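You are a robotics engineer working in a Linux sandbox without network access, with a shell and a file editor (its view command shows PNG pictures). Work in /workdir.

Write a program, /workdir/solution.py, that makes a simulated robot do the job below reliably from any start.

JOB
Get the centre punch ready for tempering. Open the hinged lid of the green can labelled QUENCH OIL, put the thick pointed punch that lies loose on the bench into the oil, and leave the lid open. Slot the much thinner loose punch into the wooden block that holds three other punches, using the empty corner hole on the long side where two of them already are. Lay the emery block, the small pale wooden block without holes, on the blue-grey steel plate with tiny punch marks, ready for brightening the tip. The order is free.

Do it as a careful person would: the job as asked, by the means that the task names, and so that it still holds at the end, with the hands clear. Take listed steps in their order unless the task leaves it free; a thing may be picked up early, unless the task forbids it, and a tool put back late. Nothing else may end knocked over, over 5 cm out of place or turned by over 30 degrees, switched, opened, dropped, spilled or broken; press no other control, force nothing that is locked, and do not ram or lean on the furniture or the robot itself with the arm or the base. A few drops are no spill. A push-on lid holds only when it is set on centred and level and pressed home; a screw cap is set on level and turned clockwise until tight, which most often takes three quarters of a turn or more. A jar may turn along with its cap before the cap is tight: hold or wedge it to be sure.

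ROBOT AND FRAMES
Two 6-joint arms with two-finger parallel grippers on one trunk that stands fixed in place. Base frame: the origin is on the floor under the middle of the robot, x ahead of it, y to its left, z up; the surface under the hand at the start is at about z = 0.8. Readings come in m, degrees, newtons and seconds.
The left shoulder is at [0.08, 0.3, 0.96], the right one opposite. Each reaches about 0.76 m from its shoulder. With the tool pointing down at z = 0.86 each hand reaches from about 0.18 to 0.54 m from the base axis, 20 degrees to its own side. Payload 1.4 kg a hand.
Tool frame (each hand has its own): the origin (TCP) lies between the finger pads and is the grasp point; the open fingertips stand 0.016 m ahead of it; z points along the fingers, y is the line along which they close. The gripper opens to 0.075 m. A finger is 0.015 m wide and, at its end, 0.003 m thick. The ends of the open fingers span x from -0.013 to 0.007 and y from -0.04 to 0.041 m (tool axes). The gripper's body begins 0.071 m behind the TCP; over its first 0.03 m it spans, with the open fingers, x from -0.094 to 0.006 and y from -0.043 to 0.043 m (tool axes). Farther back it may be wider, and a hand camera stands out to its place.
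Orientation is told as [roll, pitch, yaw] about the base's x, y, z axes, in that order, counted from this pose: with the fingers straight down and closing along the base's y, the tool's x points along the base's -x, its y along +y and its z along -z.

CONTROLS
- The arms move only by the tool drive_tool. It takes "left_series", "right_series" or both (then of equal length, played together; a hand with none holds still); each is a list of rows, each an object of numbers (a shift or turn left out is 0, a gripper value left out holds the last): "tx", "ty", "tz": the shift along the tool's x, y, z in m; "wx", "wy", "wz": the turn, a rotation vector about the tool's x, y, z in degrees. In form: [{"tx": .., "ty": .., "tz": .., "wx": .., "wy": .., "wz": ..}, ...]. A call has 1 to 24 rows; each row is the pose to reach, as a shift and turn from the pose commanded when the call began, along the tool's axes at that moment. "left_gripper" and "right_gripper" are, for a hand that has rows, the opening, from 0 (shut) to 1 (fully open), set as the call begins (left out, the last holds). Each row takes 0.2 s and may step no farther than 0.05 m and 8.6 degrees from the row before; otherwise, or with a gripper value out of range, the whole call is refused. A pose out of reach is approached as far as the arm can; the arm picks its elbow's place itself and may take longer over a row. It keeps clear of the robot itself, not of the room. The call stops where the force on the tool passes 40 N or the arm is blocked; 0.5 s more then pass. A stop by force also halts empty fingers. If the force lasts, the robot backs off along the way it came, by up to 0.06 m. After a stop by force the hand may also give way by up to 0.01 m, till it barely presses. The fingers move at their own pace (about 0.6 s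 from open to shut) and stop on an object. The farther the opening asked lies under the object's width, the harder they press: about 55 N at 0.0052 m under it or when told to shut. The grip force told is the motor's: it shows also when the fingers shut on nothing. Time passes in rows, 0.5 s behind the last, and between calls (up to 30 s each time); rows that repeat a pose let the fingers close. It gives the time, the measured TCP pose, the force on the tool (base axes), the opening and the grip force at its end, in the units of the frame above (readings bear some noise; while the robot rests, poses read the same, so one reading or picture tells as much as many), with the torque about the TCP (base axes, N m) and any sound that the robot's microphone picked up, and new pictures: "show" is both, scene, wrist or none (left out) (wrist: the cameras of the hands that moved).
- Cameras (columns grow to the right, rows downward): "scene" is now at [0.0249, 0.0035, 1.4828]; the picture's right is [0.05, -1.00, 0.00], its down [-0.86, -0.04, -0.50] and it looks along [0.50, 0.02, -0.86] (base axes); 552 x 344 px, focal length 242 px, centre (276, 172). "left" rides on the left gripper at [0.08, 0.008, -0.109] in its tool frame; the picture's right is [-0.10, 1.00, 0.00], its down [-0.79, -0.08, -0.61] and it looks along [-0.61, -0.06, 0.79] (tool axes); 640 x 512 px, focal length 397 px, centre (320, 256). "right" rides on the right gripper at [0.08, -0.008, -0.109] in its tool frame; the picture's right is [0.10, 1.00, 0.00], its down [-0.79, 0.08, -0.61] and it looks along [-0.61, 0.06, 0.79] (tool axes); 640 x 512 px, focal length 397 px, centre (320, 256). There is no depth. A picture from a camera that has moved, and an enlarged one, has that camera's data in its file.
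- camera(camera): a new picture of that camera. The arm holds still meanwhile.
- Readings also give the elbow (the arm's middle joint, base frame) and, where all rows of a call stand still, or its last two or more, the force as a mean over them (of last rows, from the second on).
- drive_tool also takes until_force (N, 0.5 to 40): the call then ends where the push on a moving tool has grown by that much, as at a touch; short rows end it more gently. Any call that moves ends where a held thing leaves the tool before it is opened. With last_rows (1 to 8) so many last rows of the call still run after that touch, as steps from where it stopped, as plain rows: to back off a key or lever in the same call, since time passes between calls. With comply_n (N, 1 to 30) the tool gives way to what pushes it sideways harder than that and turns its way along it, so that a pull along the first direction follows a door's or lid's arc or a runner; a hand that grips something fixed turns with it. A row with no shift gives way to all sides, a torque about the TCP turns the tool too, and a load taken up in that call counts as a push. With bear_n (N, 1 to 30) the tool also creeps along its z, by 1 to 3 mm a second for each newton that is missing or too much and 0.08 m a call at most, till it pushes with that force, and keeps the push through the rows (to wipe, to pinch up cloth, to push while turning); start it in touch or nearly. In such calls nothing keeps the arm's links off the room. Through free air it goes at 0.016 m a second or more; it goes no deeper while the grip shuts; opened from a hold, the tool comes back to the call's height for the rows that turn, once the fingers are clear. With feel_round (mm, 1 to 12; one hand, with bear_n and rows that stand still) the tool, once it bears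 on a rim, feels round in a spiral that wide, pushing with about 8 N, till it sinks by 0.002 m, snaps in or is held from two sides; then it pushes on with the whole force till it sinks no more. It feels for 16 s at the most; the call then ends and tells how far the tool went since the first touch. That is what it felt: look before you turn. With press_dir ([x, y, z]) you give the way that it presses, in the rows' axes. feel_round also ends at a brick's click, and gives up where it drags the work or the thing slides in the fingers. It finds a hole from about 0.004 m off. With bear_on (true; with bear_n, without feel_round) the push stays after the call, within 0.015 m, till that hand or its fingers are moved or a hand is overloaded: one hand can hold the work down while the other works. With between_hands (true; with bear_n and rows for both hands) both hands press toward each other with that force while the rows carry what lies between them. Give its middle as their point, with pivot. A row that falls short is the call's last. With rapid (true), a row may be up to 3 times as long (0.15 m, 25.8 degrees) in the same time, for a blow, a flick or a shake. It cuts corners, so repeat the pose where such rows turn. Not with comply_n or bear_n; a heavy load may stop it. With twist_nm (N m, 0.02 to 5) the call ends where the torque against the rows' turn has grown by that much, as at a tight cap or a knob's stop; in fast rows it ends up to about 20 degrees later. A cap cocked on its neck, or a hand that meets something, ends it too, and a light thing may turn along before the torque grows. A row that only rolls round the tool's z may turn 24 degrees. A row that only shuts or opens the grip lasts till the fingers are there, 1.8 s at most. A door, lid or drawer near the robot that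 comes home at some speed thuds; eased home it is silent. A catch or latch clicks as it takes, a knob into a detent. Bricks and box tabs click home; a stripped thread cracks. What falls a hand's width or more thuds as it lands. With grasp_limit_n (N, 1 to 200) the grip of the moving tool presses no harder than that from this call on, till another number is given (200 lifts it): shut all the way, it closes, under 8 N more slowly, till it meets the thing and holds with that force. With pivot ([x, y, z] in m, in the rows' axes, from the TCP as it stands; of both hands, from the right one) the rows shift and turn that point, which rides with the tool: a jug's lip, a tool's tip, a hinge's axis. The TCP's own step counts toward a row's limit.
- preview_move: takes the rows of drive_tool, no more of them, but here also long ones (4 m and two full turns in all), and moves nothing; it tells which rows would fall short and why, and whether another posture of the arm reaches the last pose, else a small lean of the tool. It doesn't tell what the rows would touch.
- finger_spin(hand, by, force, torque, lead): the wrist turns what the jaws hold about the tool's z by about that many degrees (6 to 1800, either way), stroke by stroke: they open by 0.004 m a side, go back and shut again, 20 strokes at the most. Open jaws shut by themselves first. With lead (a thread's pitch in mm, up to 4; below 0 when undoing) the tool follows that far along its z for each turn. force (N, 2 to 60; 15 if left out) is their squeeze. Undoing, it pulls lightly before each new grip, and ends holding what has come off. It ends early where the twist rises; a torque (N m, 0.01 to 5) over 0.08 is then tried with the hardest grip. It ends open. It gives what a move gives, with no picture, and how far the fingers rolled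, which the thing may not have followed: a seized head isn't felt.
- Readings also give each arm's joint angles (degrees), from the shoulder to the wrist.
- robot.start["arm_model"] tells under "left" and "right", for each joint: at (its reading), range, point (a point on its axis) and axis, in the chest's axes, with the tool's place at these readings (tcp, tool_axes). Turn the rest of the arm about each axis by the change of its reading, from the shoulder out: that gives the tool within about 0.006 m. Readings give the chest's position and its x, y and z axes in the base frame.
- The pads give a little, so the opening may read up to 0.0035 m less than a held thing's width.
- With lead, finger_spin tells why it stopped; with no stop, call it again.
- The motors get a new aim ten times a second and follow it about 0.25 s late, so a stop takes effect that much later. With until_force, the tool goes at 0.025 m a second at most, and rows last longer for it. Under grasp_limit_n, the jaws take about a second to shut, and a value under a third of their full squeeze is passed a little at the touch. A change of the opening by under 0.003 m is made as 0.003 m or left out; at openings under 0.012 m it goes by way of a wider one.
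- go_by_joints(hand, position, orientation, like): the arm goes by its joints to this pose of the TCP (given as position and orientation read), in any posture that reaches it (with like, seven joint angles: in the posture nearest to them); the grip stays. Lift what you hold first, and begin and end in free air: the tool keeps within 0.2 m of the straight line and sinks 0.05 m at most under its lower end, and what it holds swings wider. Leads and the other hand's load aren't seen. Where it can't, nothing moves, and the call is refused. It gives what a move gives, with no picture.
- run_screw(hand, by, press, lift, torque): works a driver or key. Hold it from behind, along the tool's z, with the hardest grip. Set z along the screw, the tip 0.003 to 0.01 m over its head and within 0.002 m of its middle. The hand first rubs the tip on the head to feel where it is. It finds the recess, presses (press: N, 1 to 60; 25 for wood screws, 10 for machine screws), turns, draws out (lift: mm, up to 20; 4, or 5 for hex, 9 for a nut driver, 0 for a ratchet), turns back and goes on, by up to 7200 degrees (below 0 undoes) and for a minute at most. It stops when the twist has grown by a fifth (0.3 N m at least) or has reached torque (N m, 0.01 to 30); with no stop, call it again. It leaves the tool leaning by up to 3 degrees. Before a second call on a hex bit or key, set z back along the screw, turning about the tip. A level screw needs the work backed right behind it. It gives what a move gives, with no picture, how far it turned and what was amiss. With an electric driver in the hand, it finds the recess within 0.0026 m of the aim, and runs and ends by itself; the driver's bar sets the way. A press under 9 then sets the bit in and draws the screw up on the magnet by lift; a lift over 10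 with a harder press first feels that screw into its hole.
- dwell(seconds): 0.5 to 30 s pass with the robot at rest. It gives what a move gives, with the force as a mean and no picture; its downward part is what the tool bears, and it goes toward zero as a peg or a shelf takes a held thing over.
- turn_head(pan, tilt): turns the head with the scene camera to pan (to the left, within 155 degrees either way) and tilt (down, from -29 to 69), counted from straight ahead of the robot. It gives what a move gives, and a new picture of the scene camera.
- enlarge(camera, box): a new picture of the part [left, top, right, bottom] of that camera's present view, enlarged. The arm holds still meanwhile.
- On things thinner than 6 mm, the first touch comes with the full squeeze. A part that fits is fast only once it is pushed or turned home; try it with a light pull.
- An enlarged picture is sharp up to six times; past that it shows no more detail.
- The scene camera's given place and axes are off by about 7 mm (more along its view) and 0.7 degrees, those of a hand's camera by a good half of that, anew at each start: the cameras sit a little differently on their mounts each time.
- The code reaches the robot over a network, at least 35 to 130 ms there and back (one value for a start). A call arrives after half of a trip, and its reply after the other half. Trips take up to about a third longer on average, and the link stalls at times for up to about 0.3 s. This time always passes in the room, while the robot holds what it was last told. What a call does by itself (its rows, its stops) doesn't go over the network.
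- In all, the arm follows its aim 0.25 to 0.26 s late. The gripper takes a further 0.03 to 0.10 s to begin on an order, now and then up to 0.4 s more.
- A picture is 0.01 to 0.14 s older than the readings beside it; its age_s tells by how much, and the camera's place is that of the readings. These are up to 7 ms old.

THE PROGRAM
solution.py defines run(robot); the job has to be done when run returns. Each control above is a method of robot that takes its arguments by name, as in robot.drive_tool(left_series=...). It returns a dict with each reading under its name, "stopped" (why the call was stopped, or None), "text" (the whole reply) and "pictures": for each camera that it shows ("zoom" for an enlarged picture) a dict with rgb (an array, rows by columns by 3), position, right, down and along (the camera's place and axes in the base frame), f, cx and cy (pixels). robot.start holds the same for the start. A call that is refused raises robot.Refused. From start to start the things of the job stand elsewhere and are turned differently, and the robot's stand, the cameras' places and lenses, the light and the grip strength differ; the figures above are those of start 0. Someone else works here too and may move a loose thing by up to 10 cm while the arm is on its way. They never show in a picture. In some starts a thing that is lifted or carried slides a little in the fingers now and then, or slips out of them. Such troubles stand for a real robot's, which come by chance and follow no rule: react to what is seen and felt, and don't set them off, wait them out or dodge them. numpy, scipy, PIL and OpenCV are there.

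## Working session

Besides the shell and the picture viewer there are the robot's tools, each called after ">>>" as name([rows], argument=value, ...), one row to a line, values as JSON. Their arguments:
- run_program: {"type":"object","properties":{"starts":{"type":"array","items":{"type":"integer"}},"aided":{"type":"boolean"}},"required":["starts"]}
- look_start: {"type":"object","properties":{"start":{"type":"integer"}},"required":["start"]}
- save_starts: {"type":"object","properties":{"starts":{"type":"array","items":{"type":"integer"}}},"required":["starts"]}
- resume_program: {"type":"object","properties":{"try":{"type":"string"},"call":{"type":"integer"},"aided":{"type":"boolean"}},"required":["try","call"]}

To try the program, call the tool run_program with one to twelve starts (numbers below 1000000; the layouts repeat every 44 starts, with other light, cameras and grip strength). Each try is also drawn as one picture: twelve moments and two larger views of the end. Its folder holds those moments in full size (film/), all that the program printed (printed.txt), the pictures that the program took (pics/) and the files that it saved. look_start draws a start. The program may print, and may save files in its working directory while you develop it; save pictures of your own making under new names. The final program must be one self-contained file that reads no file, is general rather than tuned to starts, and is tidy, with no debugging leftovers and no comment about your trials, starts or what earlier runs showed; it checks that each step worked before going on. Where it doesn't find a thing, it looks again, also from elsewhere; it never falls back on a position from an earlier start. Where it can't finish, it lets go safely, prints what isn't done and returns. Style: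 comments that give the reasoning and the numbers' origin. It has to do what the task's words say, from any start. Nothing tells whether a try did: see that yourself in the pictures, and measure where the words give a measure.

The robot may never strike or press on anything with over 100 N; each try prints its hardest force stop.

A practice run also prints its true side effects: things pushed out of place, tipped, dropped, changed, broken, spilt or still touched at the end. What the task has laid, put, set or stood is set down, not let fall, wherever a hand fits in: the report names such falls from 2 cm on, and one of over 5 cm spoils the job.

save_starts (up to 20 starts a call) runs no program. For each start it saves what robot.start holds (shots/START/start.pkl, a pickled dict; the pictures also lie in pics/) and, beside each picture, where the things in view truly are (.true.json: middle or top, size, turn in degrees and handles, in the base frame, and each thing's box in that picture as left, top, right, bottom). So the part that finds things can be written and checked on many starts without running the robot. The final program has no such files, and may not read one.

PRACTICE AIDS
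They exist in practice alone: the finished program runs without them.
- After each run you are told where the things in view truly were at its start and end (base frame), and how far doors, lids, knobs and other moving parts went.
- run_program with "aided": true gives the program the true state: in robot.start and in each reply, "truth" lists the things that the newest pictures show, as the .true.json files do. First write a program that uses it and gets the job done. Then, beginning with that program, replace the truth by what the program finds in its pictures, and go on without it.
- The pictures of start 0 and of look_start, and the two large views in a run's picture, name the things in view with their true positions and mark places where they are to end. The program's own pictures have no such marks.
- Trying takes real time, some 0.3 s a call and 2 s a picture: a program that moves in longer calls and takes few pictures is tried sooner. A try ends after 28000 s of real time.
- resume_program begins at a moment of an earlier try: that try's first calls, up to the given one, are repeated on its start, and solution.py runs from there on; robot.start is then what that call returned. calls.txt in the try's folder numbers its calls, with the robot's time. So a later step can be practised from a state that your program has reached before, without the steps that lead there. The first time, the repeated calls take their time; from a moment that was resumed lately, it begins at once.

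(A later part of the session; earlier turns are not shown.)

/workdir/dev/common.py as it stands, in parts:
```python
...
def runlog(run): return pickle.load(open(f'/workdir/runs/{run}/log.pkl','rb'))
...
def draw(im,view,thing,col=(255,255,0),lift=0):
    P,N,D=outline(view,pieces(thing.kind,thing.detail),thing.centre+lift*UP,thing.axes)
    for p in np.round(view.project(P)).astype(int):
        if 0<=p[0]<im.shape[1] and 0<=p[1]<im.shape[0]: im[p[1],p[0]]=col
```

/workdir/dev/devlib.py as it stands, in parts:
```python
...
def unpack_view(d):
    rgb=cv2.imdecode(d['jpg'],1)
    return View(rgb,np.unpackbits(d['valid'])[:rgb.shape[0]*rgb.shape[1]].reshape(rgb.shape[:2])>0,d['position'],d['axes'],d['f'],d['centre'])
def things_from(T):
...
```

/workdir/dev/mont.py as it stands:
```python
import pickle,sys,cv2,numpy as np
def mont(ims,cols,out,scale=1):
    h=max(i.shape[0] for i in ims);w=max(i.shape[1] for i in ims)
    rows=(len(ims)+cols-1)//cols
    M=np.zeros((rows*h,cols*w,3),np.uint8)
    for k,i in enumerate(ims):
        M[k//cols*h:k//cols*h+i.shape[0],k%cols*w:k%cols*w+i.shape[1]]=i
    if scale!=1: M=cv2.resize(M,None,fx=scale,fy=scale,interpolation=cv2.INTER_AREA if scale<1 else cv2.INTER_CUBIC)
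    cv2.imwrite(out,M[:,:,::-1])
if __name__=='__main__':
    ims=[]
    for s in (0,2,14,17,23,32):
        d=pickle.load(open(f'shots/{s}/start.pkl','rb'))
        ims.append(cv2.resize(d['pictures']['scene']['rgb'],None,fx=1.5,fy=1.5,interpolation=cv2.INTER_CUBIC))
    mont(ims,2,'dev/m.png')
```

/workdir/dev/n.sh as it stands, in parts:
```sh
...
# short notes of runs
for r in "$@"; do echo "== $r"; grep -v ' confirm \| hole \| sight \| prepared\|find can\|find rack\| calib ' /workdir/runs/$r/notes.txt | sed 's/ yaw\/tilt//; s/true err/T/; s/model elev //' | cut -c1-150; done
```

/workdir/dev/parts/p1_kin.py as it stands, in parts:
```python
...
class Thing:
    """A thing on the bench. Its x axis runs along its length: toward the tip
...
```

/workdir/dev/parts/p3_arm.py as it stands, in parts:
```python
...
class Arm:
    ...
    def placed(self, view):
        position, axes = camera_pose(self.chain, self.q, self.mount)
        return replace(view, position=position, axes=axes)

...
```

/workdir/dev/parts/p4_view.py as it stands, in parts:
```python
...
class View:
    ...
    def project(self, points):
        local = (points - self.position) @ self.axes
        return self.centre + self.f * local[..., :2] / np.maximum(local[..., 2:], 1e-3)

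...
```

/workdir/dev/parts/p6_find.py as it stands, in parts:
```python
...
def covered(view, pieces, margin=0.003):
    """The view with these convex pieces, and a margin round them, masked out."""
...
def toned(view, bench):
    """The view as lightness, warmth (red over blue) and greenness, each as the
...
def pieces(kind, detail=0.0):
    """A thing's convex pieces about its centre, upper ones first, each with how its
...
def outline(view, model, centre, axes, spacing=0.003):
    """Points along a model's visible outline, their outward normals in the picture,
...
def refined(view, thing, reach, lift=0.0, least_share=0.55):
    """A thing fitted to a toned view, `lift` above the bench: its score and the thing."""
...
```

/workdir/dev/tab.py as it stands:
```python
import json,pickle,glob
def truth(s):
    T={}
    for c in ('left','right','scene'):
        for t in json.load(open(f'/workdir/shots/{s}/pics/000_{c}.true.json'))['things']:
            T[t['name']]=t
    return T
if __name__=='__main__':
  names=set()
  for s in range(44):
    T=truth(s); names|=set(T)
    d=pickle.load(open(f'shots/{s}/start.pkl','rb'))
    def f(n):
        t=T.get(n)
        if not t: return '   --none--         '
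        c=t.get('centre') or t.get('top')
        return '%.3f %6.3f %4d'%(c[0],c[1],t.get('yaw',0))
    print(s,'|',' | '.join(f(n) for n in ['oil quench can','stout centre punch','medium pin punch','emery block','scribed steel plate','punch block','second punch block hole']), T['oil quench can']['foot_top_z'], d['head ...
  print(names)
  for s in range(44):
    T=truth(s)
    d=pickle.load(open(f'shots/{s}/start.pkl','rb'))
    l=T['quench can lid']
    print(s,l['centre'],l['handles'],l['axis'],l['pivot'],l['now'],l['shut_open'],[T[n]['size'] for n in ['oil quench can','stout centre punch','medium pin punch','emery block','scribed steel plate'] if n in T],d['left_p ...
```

>>> run_program(starts=[1,3,4,5,14,18,26,32], aided=true)

```text
start 1: the program ran to its end; ended at 351 s after 222 calls; force stops 0; side effects: none; picture: runs/018_start1/film.png
truly, at the start (base frame, m): quench can lid middle [0.679, -0.01, 0.986], turned to -0.0 degrees (shut 0.0, open 105.0); stout centre punch middle [0.443, -0.088, 0.811], turned -116.0 degrees; oil quench can middle [0.68, -0.008, 0.89], turned -24.0 degrees; medium pin punch middle [0.441, 0.057, 0.807], turned -91.0 degrees; second punch block hole top [0.488, 0.239, 0.812], turned -90.0 degrees; emery block middle [0.438, -0.242, 0.811], turned -22.0 degrees; scribed steel plate middle [0.693, -0.201, 0.806], turned -113.0 degrees; medium flat-nosed punch middle [0.53, 0.239, 0.877], turned -7.0 degrees; punch block middle [0.53, 0.26, 0.83], turned -90.0 degrees; long flat-nosed punch middle [0.572, 0.281, 0.887], turned -17.0 degrees; short flat-nosed punch middle [0.572, 0.239, 0.872], turned -18.0 degrees; punch drawer middle [0.52, 0.439, 0.692], slid to 0.0 (shut 0.0, open 0.33);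 abrasives drawer middle [0.52, -0.13, 0.692], slid to 0.0 (shut 0.0, open 0.33); wire brush middle [0.767, 0.359, 0.814], turned -86.0 degrees; forge gas knob middle [0.787, -0.338, 0.835], turned to 0.0 degrees (shut 0.0, open 160.0)
truly, at the end (base frame, m): quench can lid middle [0.711, 0.063, 1.042], turned to 105.0 degrees (shut 0.0, open 105.0); oil quench can middle [0.68, -0.008, 0.89], turned -23.0 degrees; medium pin punch middle [0.486, 0.242, 0.872], turned 110.0 degrees; second punch block hole top [0.488, 0.239, 0.812], turned -90.0 degrees; emery block middle [0.693, -0.197, 0.823], turned 46.0 degrees; scribed steel plate middle [0.693, -0.201, 0.806], turned -113.0 degrees; vice screw bar middle [0.265, 0.825, 0.846], turned to 0.0 degrees (shut 0.0, open 200.0); vice jaw middle [0.34, 0.825, 0.87], slid to 0.0 (shut 0.0, open 0.08)
truly, parts that move: quench can lid turns from 0 (shut) to 105 (open) degrees: -0 at the start, -0 to 105 on the way, 105 at the end; punch drawer slides from 0 (shut) to 330 (open) mm: 0 at the start, 0 to 0 on the way, 0 at the end; abrasives drawer slides from 0 (shut) to 330 (open) mm: 0 at the start, 0 to 0 on the way, 0 at the end; forge gas knob turns from 0 (shut) to 160 (open) degrees: 0 at the start, 0 to 0 on the way, 0 at the end; vice screw bar turns from 0 (shut) to 200 (open) degrees: 0 at the start, 0 to 0 on the way, 0 at the end; vice jaw slides from 0 (shut) to 80 (open) mm: 0 at the start, 0 to 0 on the way, 0 at the end; forge door turns from 0 (shut) to 110 (open) degrees: 0 at the start, 0 to 0 on the way, 0 at the end; spark button slides from 0 (shut) to 6 (open) mm: -0 at the start, -0 to -0 on the way, -0 at the end
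done ['emery', 'lid', 'thick', 'thin']

start 3: the program ran to its end; ended at 457 s after 267 calls; force stops 0; side effects: none; picture: runs/018_start3/film.png
truly, at the start (base frame, m): quench can lid middle [0.627, 0.08, 0.986], turned to -0.0 degrees (shut 0.0, open 105.0); stout centre punch middle [0.372, -0.077, 0.811], turned -59.0 degrees; oil quench can middle [0.625, 0.08, 0.89], turned 98.0 degrees; medium pin punch middle [0.341, 0.214, 0.807], turned -145.0 degrees; second punch block hole top [0.438, 0.239, 0.812], turned -90.0 degrees; emery block middle [0.442, -0.273, 0.811], turned -104.0 degrees; scribed steel plate middle [0.655, -0.15, 0.806], turned -85.0 degrees; medium flat-nosed punch middle [0.48, 0.239, 0.877], turned -7.0 degrees; punch block middle [0.48, 0.26, 0.83], turned -90.0 degrees; long flat-nosed punch middle [0.522, 0.281, 0.887], turned -17.0 degrees; short flat-nosed punch middle [0.522, 0.239, 0.872], turned -18.0 degrees; abrasives drawer middle [0.47, -0.13, 0.692], slid to 0.0 (shut 0.0, open 0.33); punch drawer middle [0.47, 0.439, 0.692], slid to 0.0 (shut 0.0, open 0.33); forge gas knob middle [0.737, -0.338, 0.835], turned to 0.0 degrees (shut 0.0, open 160.0); wire brush middle [0.717, 0.359, 0.814], turned -86.0 degrees; rusty steel plate middle [0.71, -0.585, 0.805], turned -2.0 degrees
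truly, at the end (base frame, m): quench can lid middle [0.549, 0.069, 1.042], turned to 105.0 degrees (shut 0.0, open 105.0); oil quench can middle [0.625, 0.08, 0.89], turned 98.0 degrees; medium pin punch middle [0.437, 0.237, 0.872], turned 60.0 degrees; emery block middle [0.656, -0.151, 0.823], turned -175.0 degrees; scribed steel plate middle [0.655, -0.15, 0.806], turned -85.0 degrees; vice jaw middle [0.29, 0.825, 0.87], slid to 0.0 (shut 0.0, open 0.08)
truly, parts that move: quench can lid turns from 0 (shut) to 105 (open) degrees: -0 at the start, -0 to 105 on the way, 105 at the end; abrasives drawer slides from 0 (shut) to 330 (open) mm: 0 at the start, 0 to 0 on the way, 0 at the end; punch drawer slides from 0 (shut) to 330 (open) mm: 0 at the start, 0 to 0 on the way, 0 at the end; forge gas knob turns from 0 (shut) to 160 (open) degrees: 0 at the start, 0 to 0 on the way, 0 at the end; forge door turns from 0 (shut) to 110 (open) degrees: 0 at the start, 0 to 0 on the way, 0 at the end; vice jaw slides from 0 (shut) to 80 (open) mm: 0 at the start, 0 to 0 on the way, 0 at the end; spark button slides from 0 (shut) to 6 (open) mm: -0 at the start, -0 to -0 on the way, -0 at the end; bench grinder wheels turns from 0 (shut) to 180 (open) degrees: 0 at the start, 0 to 0 on the way, 0 at the end
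Looking again: the fingers did not get down to the emery
Looking again: the emery is not where it was
done ['emery', 'lid', 'thick', 'thin']

start 4: the program ran to its end; ended at 472 s after 300 calls; force stops 0; side effects: none; picture: runs/018_start4/film.png
truly, at the start (base frame, m): quench can lid middle [0.607, 0.054, 0.986], turned to -0.0 degrees (shut 0.0, open 105.0); stout centre punch middle [0.356, -0.081, 0.811], turned -170.0 degrees; oil quench can middle [0.605, 0.053, 0.89], turned 110.0 degrees; medium pin punch middle [0.433, 0.164, 0.807], turned 14.0 degrees; second punch block hole top [0.438, 0.239, 0.812], turned -90.0 degrees; emery block middle [0.378, -0.294, 0.811], turned -135.0 degrees; scribed steel plate middle [0.625, -0.1, 0.806], turned -148.0 degrees; medium flat-nosed punch middle [0.48, 0.239, 0.877], turned -7.0 degrees; punch block middle [0.48, 0.26, 0.83], turned -90.0 degrees; long flat-nosed punch middle [0.522, 0.281, 0.887], turned -17.0 degrees; short flat-nosed punch middle [0.522, 0.239, 0.872], turned -18.0 degrees; abrasives drawer middle [0.47, -0.13, 0.692], slid to 0.0 (shut 0.0, open 0.33); punch drawer middle [0.47, 0.439, 0.692], slid to 0.0 (shut 0.0, open 0.33); forge gas knob middle [0.737, -0.338, 0.835], turned to 0.0 degrees (shut 0.0, open 160.0); wire brush middle [0.717, 0.359, 0.814], turned -86.0 degrees; rusty steel plate middle [0.71, -0.585, 0.805], turned -2.0 degrees
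truly, at the end (base frame, m): quench can lid middle [0.539, 0.029, 1.044], turned to 98.7 degrees (shut 0.0, open 105.0); oil quench can middle [0.605, 0.053, 0.89], turned 110.0 degrees; medium pin punch middle [0.437, 0.237, 0.872], turned 40.0 degrees; emery block middle [0.625, -0.1, 0.823], turned -149.0 degrees; scribed steel plate middle [0.625, -0.1, 0.806], turned -148.0 degrees; vice jaw middle [0.29, 0.825, 0.87], slid to 0.0 (shut 0.0, open 0.08)
truly, parts that move: quench can lid turns from 0 (shut) to 105 (open) degrees: -0 at the start, -0 to 98.7 on the way, 98.7 at the end; abrasives drawer slides from 0 (shut) to 330 (open) mm: 0 at the start, 0 to 0 on the way, 0 at the end; punch drawer slides from 0 (shut) to 330 (open) mm: 0 at the start, 0 to 0 on the way, 0 at the end; forge gas knob turns from 0 (shut) to 160 (open) degrees: 0 at the start, 0 to 0 on the way, 0 at the end; forge door turns from 0 (shut) to 110 (open) degrees: 0 at the start, 0 to 0 on the way, 0 at the end; vice jaw slides from 0 (shut) to 80 (open) mm: 0 at the start, 0 to 0 on the way, 0 at the end; bench grinder wheels turns from 0 (shut) to 180 (open) degrees: 0 at the start, 0 to 0 on the way, 0 at the end; spark button slides from 0 (shut) to 6 (open) mm: -0 at the start, -0 to -0 on the way, -0 at the end
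Looking again: the thin punch met the hole's rim
done ['emery', 'lid', 'thick', 'thin']

start 5: the program ran to its end; ended at 403 s after 237 calls; force stops 0; side effects: none; picture: runs/018_start5/film.png
truly, at the start (base frame, m): quench can lid middle [0.596, 0.097, 0.986], turned to -0.0 degrees (shut 0.0, open 105.0); stout centre punch middle [0.338, -0.067, 0.811], turned -64.0 degrees; oil quench can middle [0.594, 0.098, 0.89], turned 75.0 degrees; medium pin punch middle [0.359, 0.192, 0.807], turned -110.0 degrees; second punch block hole top [0.438, 0.289, 0.812], turned -90.0 degrees; emery block middle [0.502, -0.215, 0.811], turned 153.0 degrees; scribed steel plate middle [0.676, -0.076, 0.806], turned -78.0 degrees; medium flat-nosed punch middle [0.48, 0.289, 0.877], turned -7.0 degrees; punch block middle [0.48, 0.31, 0.83], turned -90.0 degrees; short flat-nosed punch middle [0.522, 0.289, 0.872], turned -18.0 degrees; long flat-nosed punch middle [0.522, 0.331, 0.887], turned -17.0 degrees; punch drawer middle [0.47, 0.489, 0.692], slid to 0.0 (shut 0.0, open 0.33); abrasives drawer middle [0.47, -0.08, 0.692], slid to 0.0 (shut 0.0, open 0.33); wire brush middle [0.717, 0.409, 0.814], turned -86.0 degrees; forge gas knob middle [0.737, -0.288, 0.835], turned to 0.0 degrees (shut 0.0, open 160.0); spark button middle [0.735, -0.35, 0.833], slid to -0.0 (shut 0.0, open 0.006)
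truly, at the end (base frame, m): quench can lid middle [0.52, 0.119, 1.042], turned to 105.0 degrees (shut 0.0, open 105.0); stout centre punch middle [0.6, 0.118, 0.862], turned -103.0 degrees; oil quench can middle [0.594, 0.098, 0.89], turned 75.0 degrees; medium pin punch middle [0.436, 0.289, 0.872], turned 179.0 degrees; emery block middle [0.68, -0.077, 0.823], turned -128.0 degrees; scribed steel plate middle [0.676, -0.076, 0.806], turned -78.0 degrees
truly, parts that move: quench can lid turns from 0 (shut) to 105 (open) degrees: -0 at the start, -0 to 105 on the way, 105 at the end; punch drawer slides from 0 (shut) to 330 (open) mm: 0 at the start, 0 to 0 on the way, 0 at the end; abrasives drawer slides from 0 (shut) to 330 (open) mm: 0 at the start, 0 to 0 on the way, 0 at the end; forge gas knob turns from 0 (shut) to 160 (open) degrees: 0 at the start, 0 to 0 on the way, 0 at the end; spark button slides from 0 (shut) to 6 (open) mm: -0 at the start, -0 to -0 on the way, -0 at the end; forge door turns from 0 (shut) to 110 (open) degrees: 0 at the start, 0 to 0 on the way, 0 at the end; vice jaw slides from 0 (shut) to 80 (open) mm: 0 at the start, 0 to 0 on the way, 0 at the end; bench grinder switch turns from -7 (shut) to 7 (open) degrees: -7 at the start, -7 to -7 on the way, -7 at the end
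done ['emery', 'lid', 'thick', 'thin']

start 14: the program ran to its end; ended at 354 s after 236 calls; force stops 0; side effects: none; picture: runs/018_start14/film.png
truly, at the start (base frame, m): quench can lid middle [0.57, 0.273, 0.986], turned to -0.0 degrees (shut 0.0, open 105.0); stout centre punch middle [0.417, 0.25, 0.811], turned -79.0 degrees; oil quench can middle [0.568, 0.272, 0.89], turned 111.0 degrees; medium pin punch middle [0.347, 0.488, 0.807], turned -89.0 degrees; second punch block hole top [0.488, 0.539, 0.812], turned -90.0 degrees; emery block middle [0.611, 0.072, 0.811], turned 88.0 degrees; scribed steel plate middle [0.73, 0.179, 0.806], turned 116.0 degrees; abrasives drawer middle [0.52, 0.17, 0.692], slid to 0.0 (shut 0.0, open 0.33); medium flat-nosed punch middle [0.53, 0.539, 0.877], turned -7.0 degrees; punch block middle [0.53, 0.56, 0.83], turned -90.0 degrees; rusty steel plate middle [0.76, -0.285, 0.805], turned -2.0 degrees; spark button middle [0.785, -0.1, 0.833], slid to -0.0 (shut 0.0, open 0.006)
truly, at the end (base frame, m): quench can lid middle [0.496, 0.244, 1.042], turned to 105.0 degrees (shut 0.0, open 105.0); stout centre punch middle [0.591, 0.271, 0.863], turned 167.0 degrees; oil quench can middle [0.568, 0.272, 0.89], turned 111.0 degrees; medium pin punch middle [0.489, 0.539, 0.872], turned 33.0 degrees; second punch block hole top [0.488, 0.539, 0.812], turned -90.0 degrees; emery block middle [0.607, 0.068, 0.811], turned 20.0 degrees; scribed steel plate middle [0.73, 0.179, 0.806], turned 116.0 degrees; medium flat-nosed punch middle [0.53, 0.539, 0.877], turned -19.0 degrees; punch block middle [0.53, 0.56, 0.83], turned -90.0 degrees; long flat-nosed punch middle [0.572, 0.581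, 0.887], turned -22.0 degrees; short flat-nosed punch middle [0.572, 0.539, 0.872], turned -48.0 degrees
truly, parts that move: quench can lid turns from 0 (shut) to 105 (open) degrees: -0 at the start, -0 to 105 on the way, 105 at the end; abrasives drawer slides from 0 (shut) to 330 (open) mm: 0 at the start, 0 to 0 on the way, 0 at the end; spark button slides from 0 (shut) to 6 (open) mm: -0 at the start, -0 to -0 on the way, -0 at the end; punch drawer slides from 0 (shut) to 330 (open) mm: 0 at the start, 0 to 0 on the way, 0 at the end; forge gas knob turns from 0 (shut) to 160 (open) degrees: 0 at the start, 0 to 0 on the way, 0 at the end; forge door turns from 0 (shut) to 110 (open) degrees: 0 at the start, 0 to 0 on the way, 0 at the end
Looking again: no way to take the emery and set it down
Looking again: no way to take the emery and set it down
Looking again: no way to take the emery and set it down
Looking again: no way to take the emery and set it down
Looking again: no way to take the emery and set it down
done ['lid', 'thick', 'thin']

start 18: the program ran to its end; ended at 383 s after 255 calls; force stops 0; side effects: none; picture: runs/018_start18/film.png
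truly, at the start (base frame, m): quench can lid middle [0.608, 0.103, 0.986], turned to -0.0 degrees (shut 0.0, open 105.0); stout centre punch middle [0.4, 0.006, 0.811], turned -59.0 degrees; oil quench can middle [0.61, 0.103, 0.89], turned -90.0 degrees; medium pin punch middle [0.393, 0.242, 0.807], turned 26.0 degrees; second punch block hole top [0.488, 0.239, 0.812], turned -90.0 degrees; emery block middle [0.388, -0.218, 0.811], turned 130.0 degrees; scribed steel plate middle [0.736, -0.172, 0.806], turned 34.0 degrees; medium flat-nosed punch middle [0.53, 0.239, 0.877], turned -7.0 degrees; punch block middle [0.53, 0.26, 0.83], turned -90.0 degrees; long flat-nosed punch middle [0.572, 0.281, 0.887], turned -17.0 degrees; short flat-nosed punch middle [0.572, 0.239, 0.872], turned -18.0 degrees; punch drawer middle [0.52, 0.439, 0.692], slid to 0.0 (shut 0.0, open 0.33); abrasives drawer middle [0.52, -0.13, 0.692], slid to 0.0 (shut 0.0, open 0.33); wire brush middle [0.767, 0.359, 0.814], turned -86.0 degrees; forge gas knob middle [0.787, -0.338, 0.835], turned to 0.0 degrees (shut 0.0, open 160.0); beeswax tin middle [0.7, 0.6, 0.811], turned -90.0 degrees
truly, at the end (base frame, m): quench can lid middle [0.688, 0.103, 1.044], turned to 97.3 degrees (shut 0.0, open 105.0); oil quench can middle [0.62, 0.113, 0.89], turned -98.0 degrees; medium pin punch middle [0.485, 0.239, 0.872], turned 12.0 degrees; second punch block hole top [0.488, 0.239, 0.812], turned -90.0 degrees; emery block middle [0.736, -0.169, 0.823], turned -156.0 degrees; scribed steel plate middle [0.736, -0.172, 0.806], turned 34.0 degrees; vice screw bar middle [0.265, 0.825, 0.846], turned to 0.0 degrees (shut 0.0, open 200.0); vice jaw middle [0.34, 0.825, 0.87], slid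 to 0.0 (shut 0.0, open 0.08)
truly, parts that move: quench can lid turns from 0 (shut) to 105 (open) degrees: -0 at the start, -0 to 97.3 on the way, 97.3 at the end; punch drawer slides from 0 (shut) to 330 (open) mm: 0 at the start, 0 to 0 on the way, 0 at the end; abrasives drawer slides from 0 (shut) to 330 (open) mm: 0 at the start, 0 to 0 on the way, 0 at the end; forge gas knob turns from 0 (shut) to 160 (open) degrees: 0 at the start, 0 to 0 on the way, 0 at the end; vice screw bar turns from 0 (shut) to 200 (open) degrees: 0 at the start, 0 to 0 on the way, 0 at the end; vice jaw slides from 0 (shut) to 80 (open) mm: 0 at the start, 0 to 0 on the way, 0 at the end; forge door turns from 0 (shut) to 110 (open) degrees: 0 at the start, 0 to 0 on the way, 0 at the end; spark button slides from 0 (shut) to 6 (open) mm: -0 at the start, -0 to -0 on the way, -0 at the end
done ['emery', 'lid', 'thick', 'thin']

start 26: the program ran to its end; ended at 351 s after 235 calls; force stops 0; side effects: none; picture: runs/018_start26/film.png
truly, at the start (base frame, m): quench can lid middle [0.58, 0.121, 0.986], turned to -0.0 degrees (shut 0.0, open 105.0); stout centre punch middle [0.541, -0.017, 0.811], turned 4.0 degrees; oil quench can middle [0.582, 0.121, 0.89], turned -88.0 degrees; medium pin punch middle [0.438, 0.296, 0.807], turned -158.0 degrees; second punch block hole top [0.538, 0.289, 0.812], turned -90.0 degrees; emery block middle [0.587, -0.193, 0.811], turned -66.0 degrees; scribed steel plate middle [0.701, -0.124, 0.806], turned 66.0 degrees; medium flat-nosed punch middle [0.58, 0.289, 0.877], turned -7.0 degrees; punch block middle [0.58, 0.31, 0.83], turned -90.0 degrees; short flat-nosed punch middle [0.622, 0.289, 0.872],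 turned -18.0 degrees; long flat-nosed punch middle [0.622, 0.331, 0.887], turned -17.0 degrees; punch drawer middle [0.57, 0.489, 0.692], slid to 0.0 (shut 0.0, open 0.33); abrasives drawer middle [0.57, -0.08, 0.692], slid to 0.0 (shut 0.0, open 0.33); wire brush middle [0.817, 0.409, 0.814], turned -86.0 degrees; forge gas knob middle [0.837, -0.288, 0.835], turned to 0.0 degrees (shut 0.0, open 160.0)
truly, at the end (base frame, m): quench can lid middle [0.659, 0.124, 1.042], turned to 105.0 degrees (shut 0.0, open 105.0); stout centre punch middle [0.58, 0.12, 0.842], turned 146.0 degrees; oil quench can middle [0.582, 0.121, 0.89], turned -88.0 degrees; medium pin punch middle [0.536, 0.29, 0.872], turned -38.0 degrees; second punch block hole top [0.538, 0.289, 0.812], turned -90.0 degrees; emery block middle [0.703, -0.123, 0.823], turned 46.0 degrees; scribed steel plate middle [0.701, -0.124, 0.806], turned 66.0 degrees
truly, parts that move: quench can lid turns from 0 (shut) to 105 (open) degrees: -0 at the start, -0 to 105 on the way, 105 at the end; punch drawer slides from 0 (shut) to 330 (open) mm: 0 at the start, 0 to 0 on the way, 0 at the end; abrasives drawer slides from 0 (shut) to 330 (open) mm: 0 at the start, 0 to 0 on the way, 0 at the end; forge gas knob turns from 0 (shut) to 160 (open) degrees: 0 at the start, 0 to 0 on the way, 0 at the end; vice jaw slides from 0 (shut) to 80 (open) mm: 0 at the start, 0 to 0 on the way, 0 at the end; bench grinder switch turns from -7 (shut) to 7 (open) degrees: -7 at the start, -7 to -7 on the way, -7 at the end; spark button slides from 0 (shut) to 6 (open) mm: -0 at the start, -0 to -0 on the way, -0 at the end; forge door turns from 0 (shut) to 110 (open) degrees: 0 at the start, 0 to 0 on the way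, 0 at the end
Looking again: the emery is not where it was
done ['emery', 'lid', 'thick', 'thin']

start 32: the program ran to its end; ended at 349 s after 208 calls; force stops 0; side effects: none; picture: runs/018_start32/film.png
truly, at the start (base frame, m): quench can lid middle [0.422, 0.265, 0.986], turned to -0.0 degrees (shut 0.0, open 105.0); stout centre punch middle [0.379, 0.127, 0.811], turned 17.0 degrees; oil quench can middle [0.424, 0.264, 0.89], turned -112.0 degrees; medium pin punch middle [0.389, 0.433, 0.807], turned -78.0 degrees; second punch block hole top [0.488, 0.439, 0.812], turned -90.0 degrees; emery block middle [0.459, -0.063, 0.811], turned 16.0 degrees; scribed steel plate middle [0.691, 0.215, 0.806], turned -63.0 degrees; medium flat-nosed punch middle [0.53, 0.439, 0.877], turned -7.0 degrees; short flat-nosed punch middle [0.572, 0.439, 0.872], turned -18.0 degrees; punch block middle [0.53, 0.46, 0.83], turned -90.0 degrees; abrasives drawer middle [0.52, 0.07, 0.692], slid to 0.0 (shut 0.0, open 0.33); wire brush middle [0.767, 0.559, 0.814], turned -86.0 degrees; rusty steel plate middle [0.76, -0.385, 0.805], turned -2.0 degrees; punch drawer middle [0.52, 0.639, 0.692], slid to 0.0 (shut 0.0, open 0.33); rubbing stone middle [0.88, 0.357, 0.805], turned -87.0 degrees; forge gas knob middle [0.787, -0.138, 0.835], turned to 0.0 degrees (shut 0.0, open 160.0)
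truly, at the end (base frame, m): quench can lid middle [0.495, 0.235, 1.042], turned to 105.0 degrees (shut 0.0, open 105.0); stout centre punch middle [0.423, 0.265, 0.842], turned 145.0 degrees; oil quench can middle [0.424, 0.264, 0.89], turned -112.0 degrees; medium pin punch middle [0.497, 0.438, 0.872], turned 0.0 degrees; second punch block hole top [0.488, 0.439, 0.812], turned -90.0 degrees; emery block middle [0.69, 0.215, 0.823], turned -33.0 degrees; scribed steel plate middle [0.691, 0.215, 0.806], turned -63.0 degrees; medium flat-nosed punch middle [0.53, 0.439, 0.877], turned -31.0 degrees; punch block middle [0.53, 0.46, 0.83], turned -90.0 degrees; long flat-nosed punch middle [0.572, 0.481, 0.887], turned -45.0 degrees
truly, parts that move: quench can lid turns from 0 (shut) to 105 (open) degrees: -0 at the start, -0 to 105 on the way, 105 at the end; abrasives drawer slides from 0 (shut) to 330 (open) mm: 0 at the start, 0 to 0 on the way, 0 at the end; punch drawer slides from 0 (shut) to 330 (open) mm: 0 at the start, 0 to 0 on the way, 0 at the end; forge gas knob turns from 0 (shut) to 160 (open) degrees: 0 at the start, 0 to 0 on the way, 0 at the end; bench grinder switch turns from -7 (shut) to 7 (open) degrees: -7 at the start, -7 to -7 on the way, -7 at the end; spark button slides from 0 (shut) to 6 (open) mm: -0 at the start, -0 to -0 on the way, -0 at the end; forge door turns from 0 (shut) to 110 (open) degrees: 0 at the start, 0 to 0 on the way, 0 at the end
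done ['emery', 'lid', 'thick', 'thin']
```

```bash
cd /workdir/runs; for s in 1 3 4 5 14 18 26 32; do echo == $s; grep ' hold \| put \| enter \|TROUBLE\| lever\| swung' 018_start$s/notes.txt | sed 's/ yaw\/tilt//; s/true err/T/; s/model elev //' | awk '{ if ($2=="hold") { s=$0; sub(/.* T /,"",s); printf "%s %s %s g%s T%s | ", $1,$3,$4,$9,s } else print $0 }' | cut -c1-330; done
```

```text
== 1
95 grip 0.627 g0.0409 T[11. -4. -1.] -22.0 0 (-0) | 98 lift 0.633 g0.0409 T[11. -2. -1.] -22.0 0 (0) | 102 entry 0.606 g0.0409 T[9. 7. 1.] 47.0 0 (-0) | 105 put emery True [0.4 0.0 0.7] [0.5 0.6 0.7] T [10.  7.  1.] 47.0 0 (0)
130 grip 0.541 g0.013 T[-0. -4. -1.] -77.0 0 (-0) | 133 lift 0.51 g0.013 T[ 0. -5. -2.] -77.0 0 (0) | 140 entry 0.649 g0.013 T[-5. -1.  0.] 113.0 90 (90) | 142 enter [-0.7 -0.8 -2.6] [-0.8 0.3 0.6]
144 put thin True [-0.3 -0.6 -3.1] [0.7 -0.2 0.7] T [-5. -1.  1.] 139.0 90 (90)
169 swung 0.0218 [3.1 1.8 -1.8] [-8.8 1.3 -0.7]
194 grip 0.445 g0.0214 T[ 6. -5.  1.] -115.0 0 (0) | 197 lift 0.485 g0.0214 T[ 6. -3. -1.] -115.0 0 (0) | 204 entry 0.558 g0.0214 T[ 3.  3. -2.] -101.0 90 (-90) | 207 put thick True [-0.0 0.4 -1.6] [0.8 1.5 0.0] T [ 0.  5. -1.] -96.0 90 (-90)
== 3
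101 TROUBLE the fingers did not get down to the emery
126 grip 0.562 g0.0133 T[3. 3. 1.] -146.0 0 (0) | 129 lift 0.69 g0.0133 T[2. 3. 1.] -146.0 0 (0) | 134 entry 0.672 g0.0133 T[ 0.  1. -2.] -39.0 90 (90) | 136 enter [0.2 0.6 0.3] [-1.0 0.3 1.7]
138 put thin True [-2.2 2.5 -2.1] [0.2 -0.7 1.5] T [-0.  3. -2.] -90.0 90 (89)
163 swung 0.0218 [0.5 -0.5 0.1] [0.6 -0.2 1.6]
188 grip 0.405 g0.0197 T[-5.  4.  3.] -59.0 0 (-0) | 191 lift 0.522 g0.0197 T[-4.  4.  2.] -59.0 1 (0) | 198 entry 0.633 g0.0197 T[-3. -3. -3.] 75.0 114 (-66) | 201 put thick True [1.1 -1.2 0.6] [0.2 0.9 -0.9] T [-2. -4. -3.] 75.0 114 (-66)
220 TROUBLE the emery is not where it was
243 grip 0.557 g0.0408 T[-9.  2.  0.] -105.0 0 (0) | 246 lift 0.557 g0.0408 T[-8.  2.  0.] -105.0 0 (-0) | 249 entry 0.567 g0.0408 T[-5. -2.  1.] -175.0 0 (-0) | 252 put emery True [0.0 -0.0 -1.9] [7.8 1.6 0.1] T [-4. -3.  1.] -175.0 0 (0)
== 4
98 grip 0.559 g0.0409 T[ 1.  4. -1.] -136.0 0 (0) | 101 lift 0.558 g0.0409 T[ 1.  4. -0.] -136.0 1 (-0) | 104 entry 0.582 g0.0409 T[ 4. -1. -0.] -149.0 0 (-0) | 107 put emery True [0.2 -0.2 -3.0] [-0.1 -1.4 1.6] T [ 4. -0.  1.] -149.0 0 (-0)
133 grip 0.48 g0.013 T[ 5.  0. -1.] 17.0 0 (0) | 136 lift 0.587 g0.013 T[ 6. -0. -2.] 17.0 0 (-0) | 140 entry 0.58 g0.013 T[ 6.  3. -2.] -101.0 1 (-0) | 143 put thin False [-1.0 0.6 -1.3] [-0.7 0.3 1.2] T [ 7.  3. -1.] -101.0 0 (-0)
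169 swung 0.022 [-0.2 0.4 1.6] [1.7 0.5 0.2]
196 grip 0.473 g0.0208 T[ 4.  3. -1.] -170.0 0 (0) | 199 lift 0.448 g0.0208 T[ 4.  2. -2.] -170.0 1 (0) | 204 entry 0.582 g0.0208 T[ 6. -1. -1.] 103.0 66 (-66) | 207 put thick True [-0.7 0.8 -0.9] [-1.6 0.7 0.6] T [ 7. -0. -1.] 103.0 66 (-66)
232 grip 0.523 g0.0133 T[5. 3. 1.] -102.0 0 (0) | 235 lift 0.618 g0.0133 T[5. 1. 0.] -102.0 0 (-0) | 239 entry 0.653 g0.0133 T[ 6. -1. -0.] -85.0 90 (90) | 241 enter [-5.8 1.9 -12.2] [-0.7 0.0 3.8]
242 TROUBLE the thin punch met the hole's rim
246 entry 0.65 g0.0133 T[7. 3. 0.] -101.0 1 (0) | 249 put thin False [0.2 1.0 -0.3] [-0.5 1.0 0.1] T [8. 2. 1.] -101.0 1 (0)
274 grip 0.578 g0.0133 T[-2.  2.  0.] -101.0 0 (-0) | 277 lift 0.633 g0.0133 T[-2. -0.  0.] -101.0 0 (-0) | 282 entry 0.677 g0.0133 T[ 1. -1.  1.] -98.0 90 (90) | 284 enter [-0.4 1.0 -1.0] [0.0 0.3 0.5]
286 put thin True [-1.2 1.0 -0.9] [-0.6 -1.1 3.5] T [-1.  1. -1.] -119.0 90 (90)
== 5
100 grip 0.64 g0.0411 T[-10.  -1.  -2.] 152.0 0 (-1) | 103 lift 0.662 g0.0411 T[-10.   4.  -5.] 153.0 4 (0) | 109 entry 0.655 g0.0411 T[-6. -6. -6.] -129.0 4 (-0) | 112 put emery True [-3.2 -0.9 -6.2] [-3.5 -1.1 1.8] T [-5. -4. -4.] -129.0 3 (-1)
138 grip 0.592 g0.0133 T[-2.  0.  1.] -111.0 0 (-0) | 141 lift 0.666 g0.0133 T[-2.  0.  0.] -111.0 0 (-0) | 146 entry 0.711 g0.0133 T[ 0. -1.  3.] -111.0 90 (90) | 148 enter [-0.9 -0.4 0.3] [3.0 -2.0 0.4]
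150 put thin True [-0.8 1.1 0.4] [-0.5 0.5 0.9] T [-1.  2.  2.] -98.0 91 (90)
182 swung 0.0218 [-1.8 0.9 1.5] [0.5 -0.3 0.1]
209 grip 0.544 g0.0215 T[-6.  4. -1.] -65.0 0 (-0) | 212 lift 0.48 g0.0215 T[-6.  4. -2.] -65.0 1 (0) | 219 entry 0.649 g0.0215 T[-4.  2. -1.] -167.0 90 (-90) | 222 put thick True [0.6 -0.7 -2.3] [0.9 -0.1 0.1] T [ 0. -3. -1.] -166.0 90 (-90)
== 14
91 grip 0.683 g0.041 T[-4.  1.  2.] 64.0 0 (-0) | 94 lift 0.688 g0.041 T[-6. -0.  0.] 63.0 1 (-1) | 100 entry 0.639 g0.041 T[-3.  0.  2.] 21.0 0 (0) | 103 put emery False [0.4 0.9 -1.5] [-0.5 1.0 1.4] T [-5.  4.  2.] 21.0 0 (-0)
125 grip 0.556 g0.0132 T[-2. -0. -0.] -89.0 0 (0) | 128 lift 0.612 g0.0132 T[-0. -1. -1.] -89.0 3 (0) | 132 entry 0.692 g0.0132 T[-3.  1. -3.] 166.0 93 (90) | 134 enter [-0.1 -1.0 -1.6] [0.3 -0.5 1.4]
136 put thin True [-0.0 -1.8 -3.2] [0.2 -1.6 2.4] T [-1. -1. -3.] 167.0 93 (90)
160 swung 0.022 [0.7 0.2 2.6] [-0.6 0.9 1.6]
181 grip 0.563 g0.0215 T[ 1. -1. -1.] -79.0 0 (-0) | 184 lift 0.488 g0.0213 T[ 2. -2. -2.] -79.0 1 (-0) | 191 entry 0.661 g0.0213 T[ 2.  2. -2.] -72.0 90 (-90) | 194 put thick True [-0.7 -1.0 0.9] [2.3 0.8 -0.4] T [ 2.  1. -2.] -53.0 90 (-90)
206 TROUBLE no way to take the emery and set it down
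212 TROUBLE no way to take the emery and set it down
218 TROUBLE no way to take the emery and set it down
224 TROUBLE no way to take the emery and set it down
230 TROUBLE no way to take the emery and set it down
== 18
97 grip 0.63 g0.0412 T[8. 1. 1.] 131.0 0 (-0) | 100 lift 0.668 g0.0412 T[8. 1. 1.] 131.0 1 (-0) | 103 entry 0.629 g0.0412 T[6. 4. 2.] -156.0 0 (-0) | 106 put emery True [1.2 0.7 1.3] [1.1 1.3 1.4] T [7. 5. 2.] -156.0 1 (0)
130 grip 0.627 g0.0134 T[ 3.  1. -1.] 26.0 0 (0) | 133 lift 0.704 g0.0134 T[ 4.  1. -2.] 26.0 0 (-0) | 137 entry 0.659 g0.0134 T[ 2. -3. -2.] -80.0 0 (0) | 140 put thin False [-1.6 -0.5 -1.0] [-0.4 0.7 2.2] T [ 1. -4. -1.] -80.0 0 (-0)
161 lever None [-1.2 1.2 0.9] [-3.6 -3.3 0.8] (-0.0, [0.61, 0.103, 0.89])
163 lever None [-0.3 1.0 -6.0] [-0.3 0.9 -2.9] (0.4, [0.61, 0.103, 0.89])
165 lever None [-11.2 7.4 -20.3] [-9.7 -5.1 -0.4] (0.8, [0.614, 0.107, 0.89])
167 lever None [-0.5 1.3 0.6] [-9.7 -7.4 0.5] (97.1, [0.62, 0.113, 0.89])
169 lever None [-0.0 -0.1 -4.5] [5.0 3.6 0.7] (97.1, [0.62, 0.113, 0.89])
192 grip 0.634 g0.0216 T[-1. -1.  3.] -60.0 0 (-0) | 195 lift 0.483 g0.0216 T[-1.  0.  1.] -60.0 0 (0) | 199 entry 0.596 g0.0216 T[-5.  2. -4.] 176.0 89 (-89) | 202 put thick True [0.4 0.6 0.2] [1.1 1.5 -0.2] T [-5.  3. -6.] 169.0 89 (-90)
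227 grip 0.462 g0.0134 T[ 1. -3.  1.] -81.0 0 (0) | 230 lift 0.562 g0.0134 T[ 0. -5. -1.] -81.0 0 (-0) | 237 entry 0.666 g0.0134 T[-1.  0.  2.] -159.0 90 (89) | 239 enter [-0.7 -0.8 -1.5] [-0.1 0.7 -1.2]
241 put thin True [-0.3 1.0 -1.6] [-0.4 0.3 1.8] T [-3. -0.  1.] -90.0 90 (90)
== 26
86 TROUBLE the emery is not where it was
107 grip 0.605 g0.0131 T[-11.  -6.   0.] -157.0 1 (0) | 110 lift 0.606 g0.0131 T[-11.  -7.   0.] -157.0 1 (0) | 114 entry 0.569 g0.0129 T[-1. -2. 11.] -70.0 89 (89) | 116 enter [-0.1 -0.7 -0.8] [1.0 -0.1 1.6]
118 put thin True [-0.2 -0.6 0.6] [0.3 0.3 1.2] T [-2. -1. 11.] -86.0 89 (90)
137 lever None [-0.3 0.3 0.5] [-3.4 1.6 1.1] (-0.0, [0.582, 0.121, 0.89])
139 lever None [0.3 0.1 -6.0] [0.4 -1.0 -3.6] (1.5, [0.582, 0.121, 0.89])
141 lever None [-1.8 0.0 -8.3] [-2.8 1.1 -1.0] (8.8, [0.582, 0.121, 0.89])
143 lever None [-1.0 0.3 -0.5] [-6.0 2.7 0.3] (105.0, [0.582, 0.121, 0.89])
145 lever None [0.7 0.3 -2.9] [5.0 -1.7 -1.6] (105.0, [0.582, 0.121, 0.89])
168 grip 0.5 g0.0215 T[-0.  1. -0.] 4.0 0 (0) | 171 lift 0.594 g0.0215 T[-1. -0. -2.] 4.0 1 (-1) | 178 entry 0.636 g0.0215 T[-1. -3. -1.] 136.0 90 (-90) | 181 put thick True [0.1 -0.3 1.1] [-2.7 -0.7 -2.1] T [-1. -1.  0.] 127.0 89 (-89)
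207 grip 0.617 g0.0409 T[ 0. -0. -2.] -53.0 1 (-1) | 210 lift 0.631 g0.0409 T[ 0.  2. -3.] -52.0 1 (1) | 217 entry 0.633 g0.0409 T[-1.  3. -2.] 47.0 0 (-0) | 220 put emery True [-0.3 -1.4 -2.2] [0.1 -0.9 1.4] T [ 2. -1. -2.] 46.0 0 (-0)
== 32
94 grip 0.597 g0.0409 T[ 0. -1. -3.] 16.0 0 (0) | 97 lift 0.63 g0.0409 T[-0. -1. -4.] 16.0 2 (-0) | 103 entry 0.641 g0.0409 T[-2.  1. -4.] -32.0 0 (0) | 106 put emery True [-0.4 -0.8 -4.6] [-1.7 0.5 0.7] T [-0.  0. -3.] -33.0 1 (0)
131 grip 0.553 g0.0132 T[-1. -2. -2.] -78.0 0 (0) | 134 lift 0.624 g0.0132 T[-1. -2. -2.] -78.0 1 (0) | 138 entry 0.682 g0.0132 T[ 1. -2. -3.] -3.0 83 (83) | 140 enter [-1.5 -0.9 -2.2] [0.5 -0.6 1.7]
142 put thin True [-1.1 -0.9 -0.9] [0.0 -1.5 2.8] T [ 0. -3. -4.] -1.0 83 (83)
163 swung 0.0218 [1.2 -0.6 -0.1] [-8.1 -4.8 -0.6]
185 grip 0.626 g0.0216 T[ 2.  0. -0.] 17.0 0 (0) | 188 lift 0.678 g0.0216 T[ 1. -1.  0.] 17.0 1 (-1) | 194 entry 0.677 g0.0216 T[-1.  1. -2.] -5.0 90 (-90) | 197 put thick True [-1.0 -2.2 0.4] [0.5 0.4 -0.9] T [-0. -1. -2.] 98.0 90 (-89)
```

```bash
cd /workdir/dev; cat > t34.py <<'E'
from common import *
ims=[]
for run in sorted(glob.glob('../runs/01[678]_start*')):
    L=runlog(os.path.basename(run))
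    for n,e in enumerate(L):
        if e[0]!='look': continue
        nxt=next((x for x in L[n+1:] if x[0] in('hold','overview','look')),None)
        if not nxt or nxt[0]!='hold': continue
        kind=nxt[5]; v=unpack_view(e[2]); W={k:Thing(**t) for k,t in e[4].items()}; T=things_from(e[3])
        off=np.mean([W[k].centre-T[k].centre for k in('can','rack')],0)*[1,1,0]
        tv=toned(v,W['bench']); tv=covered(tv,[p for k in('can','rack','thick','thin') if k!=kind and k in W for p in placed(W[k])])
        sc,seen=refined(tv,W[kind],0.009,least_share=0.45)
        er=lambda t:((t.centre-T[kind].centre-off)@t.axes*1e3)[:2].round(0)
        print(run[-11:],kind,'head',er(W[kind]),'hand',er(seen),'%.2f'%sc,end=' | ' if kind!='thick' else '\n')
        if abs(er(seen)[0])>6:
            im=v.rgb.copy(); draw(im,v,seen); draw(im,v,W[kind],(0,255,0)); ims.append(im[:400,120:520])
mont(ims,4,'/tmp/a.png',0.85)
E
python3 t34.py
```

```text
/016_start0 emery head [ 0. -0.] hand [-3. -0.] 1.00 | /016_start0 thin head [-2. -1.] hand [-7. -0.] 0.78 | /016_start0 thick head [-1. -2.] hand [ 1. -0.] 0.91
017_start16 emery head [-2.  1.] hand [-2.  1.] 0.96 | 017_start16 thin head [-1.  1.] hand [-4.  1.] 0.80 | 017_start16 thick head [0. 1.] hand [-1.  0.] 0.91
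017_start17 emery head [-4.  2.] hand [-2.  3.] 0.79 | 017_start17 thin head [-3. -1.] hand [-3. -4.] 0.61 | /017_start2 emery head [-5.  4.] hand [-2.  4.] 0.98 | 017_start39 emery head [3. 2.] hand [2. 2.] 0.98 | 017_start39 thin head [-3.  1.] hand [-2.  0.] 0.95 | 017_start39 thin head [-4. -0.] hand [-4. -1.] 0.87 | 017_start39 thick head [ 1. -1.] hand [ 1. -2.] 0.69
/018_start1 emery head [12.  0.] hand [9. 1.] 0.89 | /018_start1 thin head [-8. -2.] hand [-5. -2.] 0.91 | /018_start1 thick head [-1. -8.] hand [-1. -7.] 0.81
018_start14 emery head [-0. -4.] hand [ 2. -5.] 0.76 | 018_start14 thin head [-3.  1.] hand [-2.  1.] 0.88 | 018_start14 thick head [-3. -3.] hand [-2. -2.] 0.90
018_start18 emery head [2. 8.] hand [3. 7.] 0.77 | 018_start18 thin head [-3.  0.] hand [-3. -0.] 0.81 | 018_start18 thick head [ 0. -1.] hand [ 1. -0.] 0.98
018_start18 thin head [-2. -1.] hand [-4. -1.] 0.80 | 018_start26 thin head [-4. -1.] hand [-14.  -2.] 0.72 | 018_start26 thick head [-1. -0.] hand [ 1. -0.] 0.79
018_start26 emery head [-0.  1.] hand [-1.  1.] 0.85 | /018_start3 thin head [3. 1.] hand [3. 2.] 0.82 | /018_start3 thick head [4. 3.] hand [5. 1.] 0.95
/018_start3 emery head [-1. -8.] hand [ 1. -9.] 0.00 | 018_start32 emery head [-2.  1.] hand [1. 1.] 1.04 | 018_start32 thin head [-5.  2.] hand [-2.  1.] 0.83 | 018_start32 thick head [-1.  1.] hand [-1.  1.] 0.89
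/018_start4 emery head [-2. -1.] hand [-2. -2.] 0.95 | /018_start4 thin head [-9. -1.] hand [-6.  4.] 0.60 | /018_start4 thick head [4. 2.] hand [4. 2.] 0.80
/018_start4 thin head [ 1. -7.] hand [ 4. -6.] 0.93 | /018_start4 thin head [-1.  2.] hand [1. 1.] 0.92 | /018_start5 emery head [-7. -3.] hand [-7. -3.] 0.81 | /018_start5 thin head [-0.  2.] hand [1. 2.] 0.92 | /018_start5 thick head [4. 4.] hand [5. 3.] 0.95
```

View /tmp/a.png

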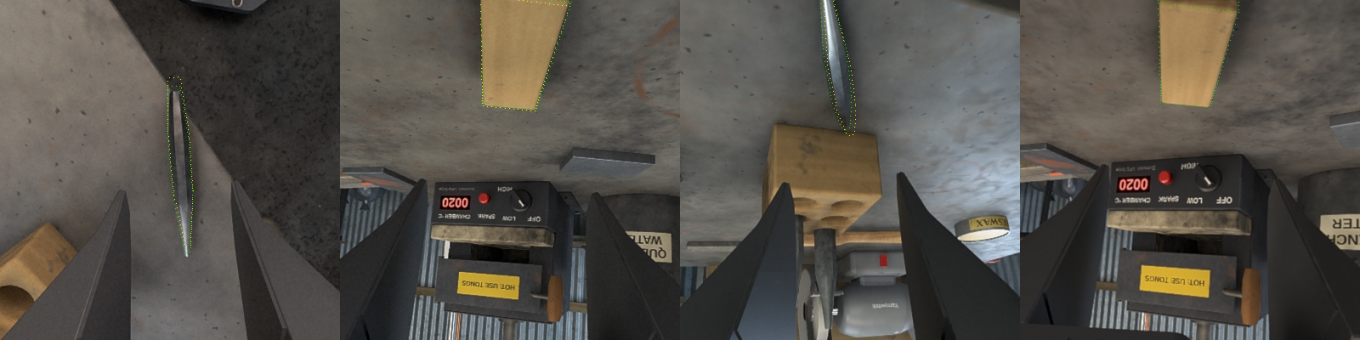

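```bash
cd /workdir/dev; grep 'survey\|plan \|sight' ../runs/018_start4/notes.txt | cut -c1-140; cat > t35.py <<'E'
from common import *
ims=[]
for run in sorted(glob.glob('../runs/018_start*')):
    for e in runlog(os.path.basename(run)):
        if e[0]=='hold' and e[8]=='entry' and e[5]==sys.argv[1]:
            _,hand,v,T,(pos,rot),kind,c,ax,tag,head,W=e
            if kind=='thin' and abs((rot@ax)[2,0])<0.5: continue
            v=unpack_view(head); im=v.rgb.copy()
            P,N,D=outline(v,pieces(kind),pos+rot@c,rot@ax,0.003)
            for p in np.round(v.project(P)).astype(int):
                if 0<=p[0]<im.shape[1] and 0<=p[1]<im.shape[0]: im[p[1],p[0]]=(255,255,0)
            m=v.project(pos+rot@c).astype(int); im=np.pad(im,((200,200),(200,200),(0,0)))[m[1]+90:m[1]+310,m[0]+120:m[0]+280]
            ims.append(im)
mont(ims,5,'/tmp/a.png',1.6)
E
python3 t35.py thin
```

```text
86 sight left 111 [0.3 1.3 0.1]
86 survey [] off [3. 5.] can -5,1,1 rack 5,-1,1 emery -0,-2,0 plate -3,1,0 thick -2,-3,0 thin -11,-3,1
86 plan emery right 1.01 True
92 sight right 215 [0.1 -0.4 0.0]
124 sight left 111 [0.2 1.5 0.1]
124 survey ['emery'] off [3. 5.] can -5,1,1 rack 5,-1,1 emery -3,1,1 plate -3,1,0 thick -2,-3,0 thin -9,-3,0
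124 plan thin left 3.46 False
127 sight left 134 [0.2 0.3 -0.0]
160 sight left 110 [0.3 1.4 0.3]
160 survey ['emery'] off [3. 5.] can -5,1,1 rack 5,-1,1 emery -3,1,1 plate -3,1,0 thick -2,-3,0 thin -7,0,1
163 sight left None [0.0 0.0 0.0]
184 survey ['emery', 'lid'] off [4. 5.] can -7,1,1 rack 7,-1,1 emery -4,1,1 plate -5,1,0 thick -4,-3,0 thin -8,1,1
184 plan thick left 3.32 True
188 sight left 220 [-0.7 -0.7 -0.1]
222 survey ['emery', 'lid', 'thick'] off [3. 5.] can -5,1,1 rack 5,-1,1 emery -3,1,1 plate -3,1,1 thin -7,0,1
222 plan thin left 0.121 True
226 sight left 139 [1.4 -0.1 -0.1]
264 survey ['emery', 'lid', 'thick'] off [-4.  4.] can 2,1,1 rack -2,-1,1 emery 4,1,1 plate 3,1,1 thin 2,1,0
264 plan thin left 0.121 True
268 sight left 147 [1.6 0.1 -0.4]
300 survey ['emery', 'lid', 'thick', 'thin'] off [-3.  5.] can 4,1,0 rack -4,-1,1 emery 2,1,1 plate 1,1,1 thin -2,0,-40
```

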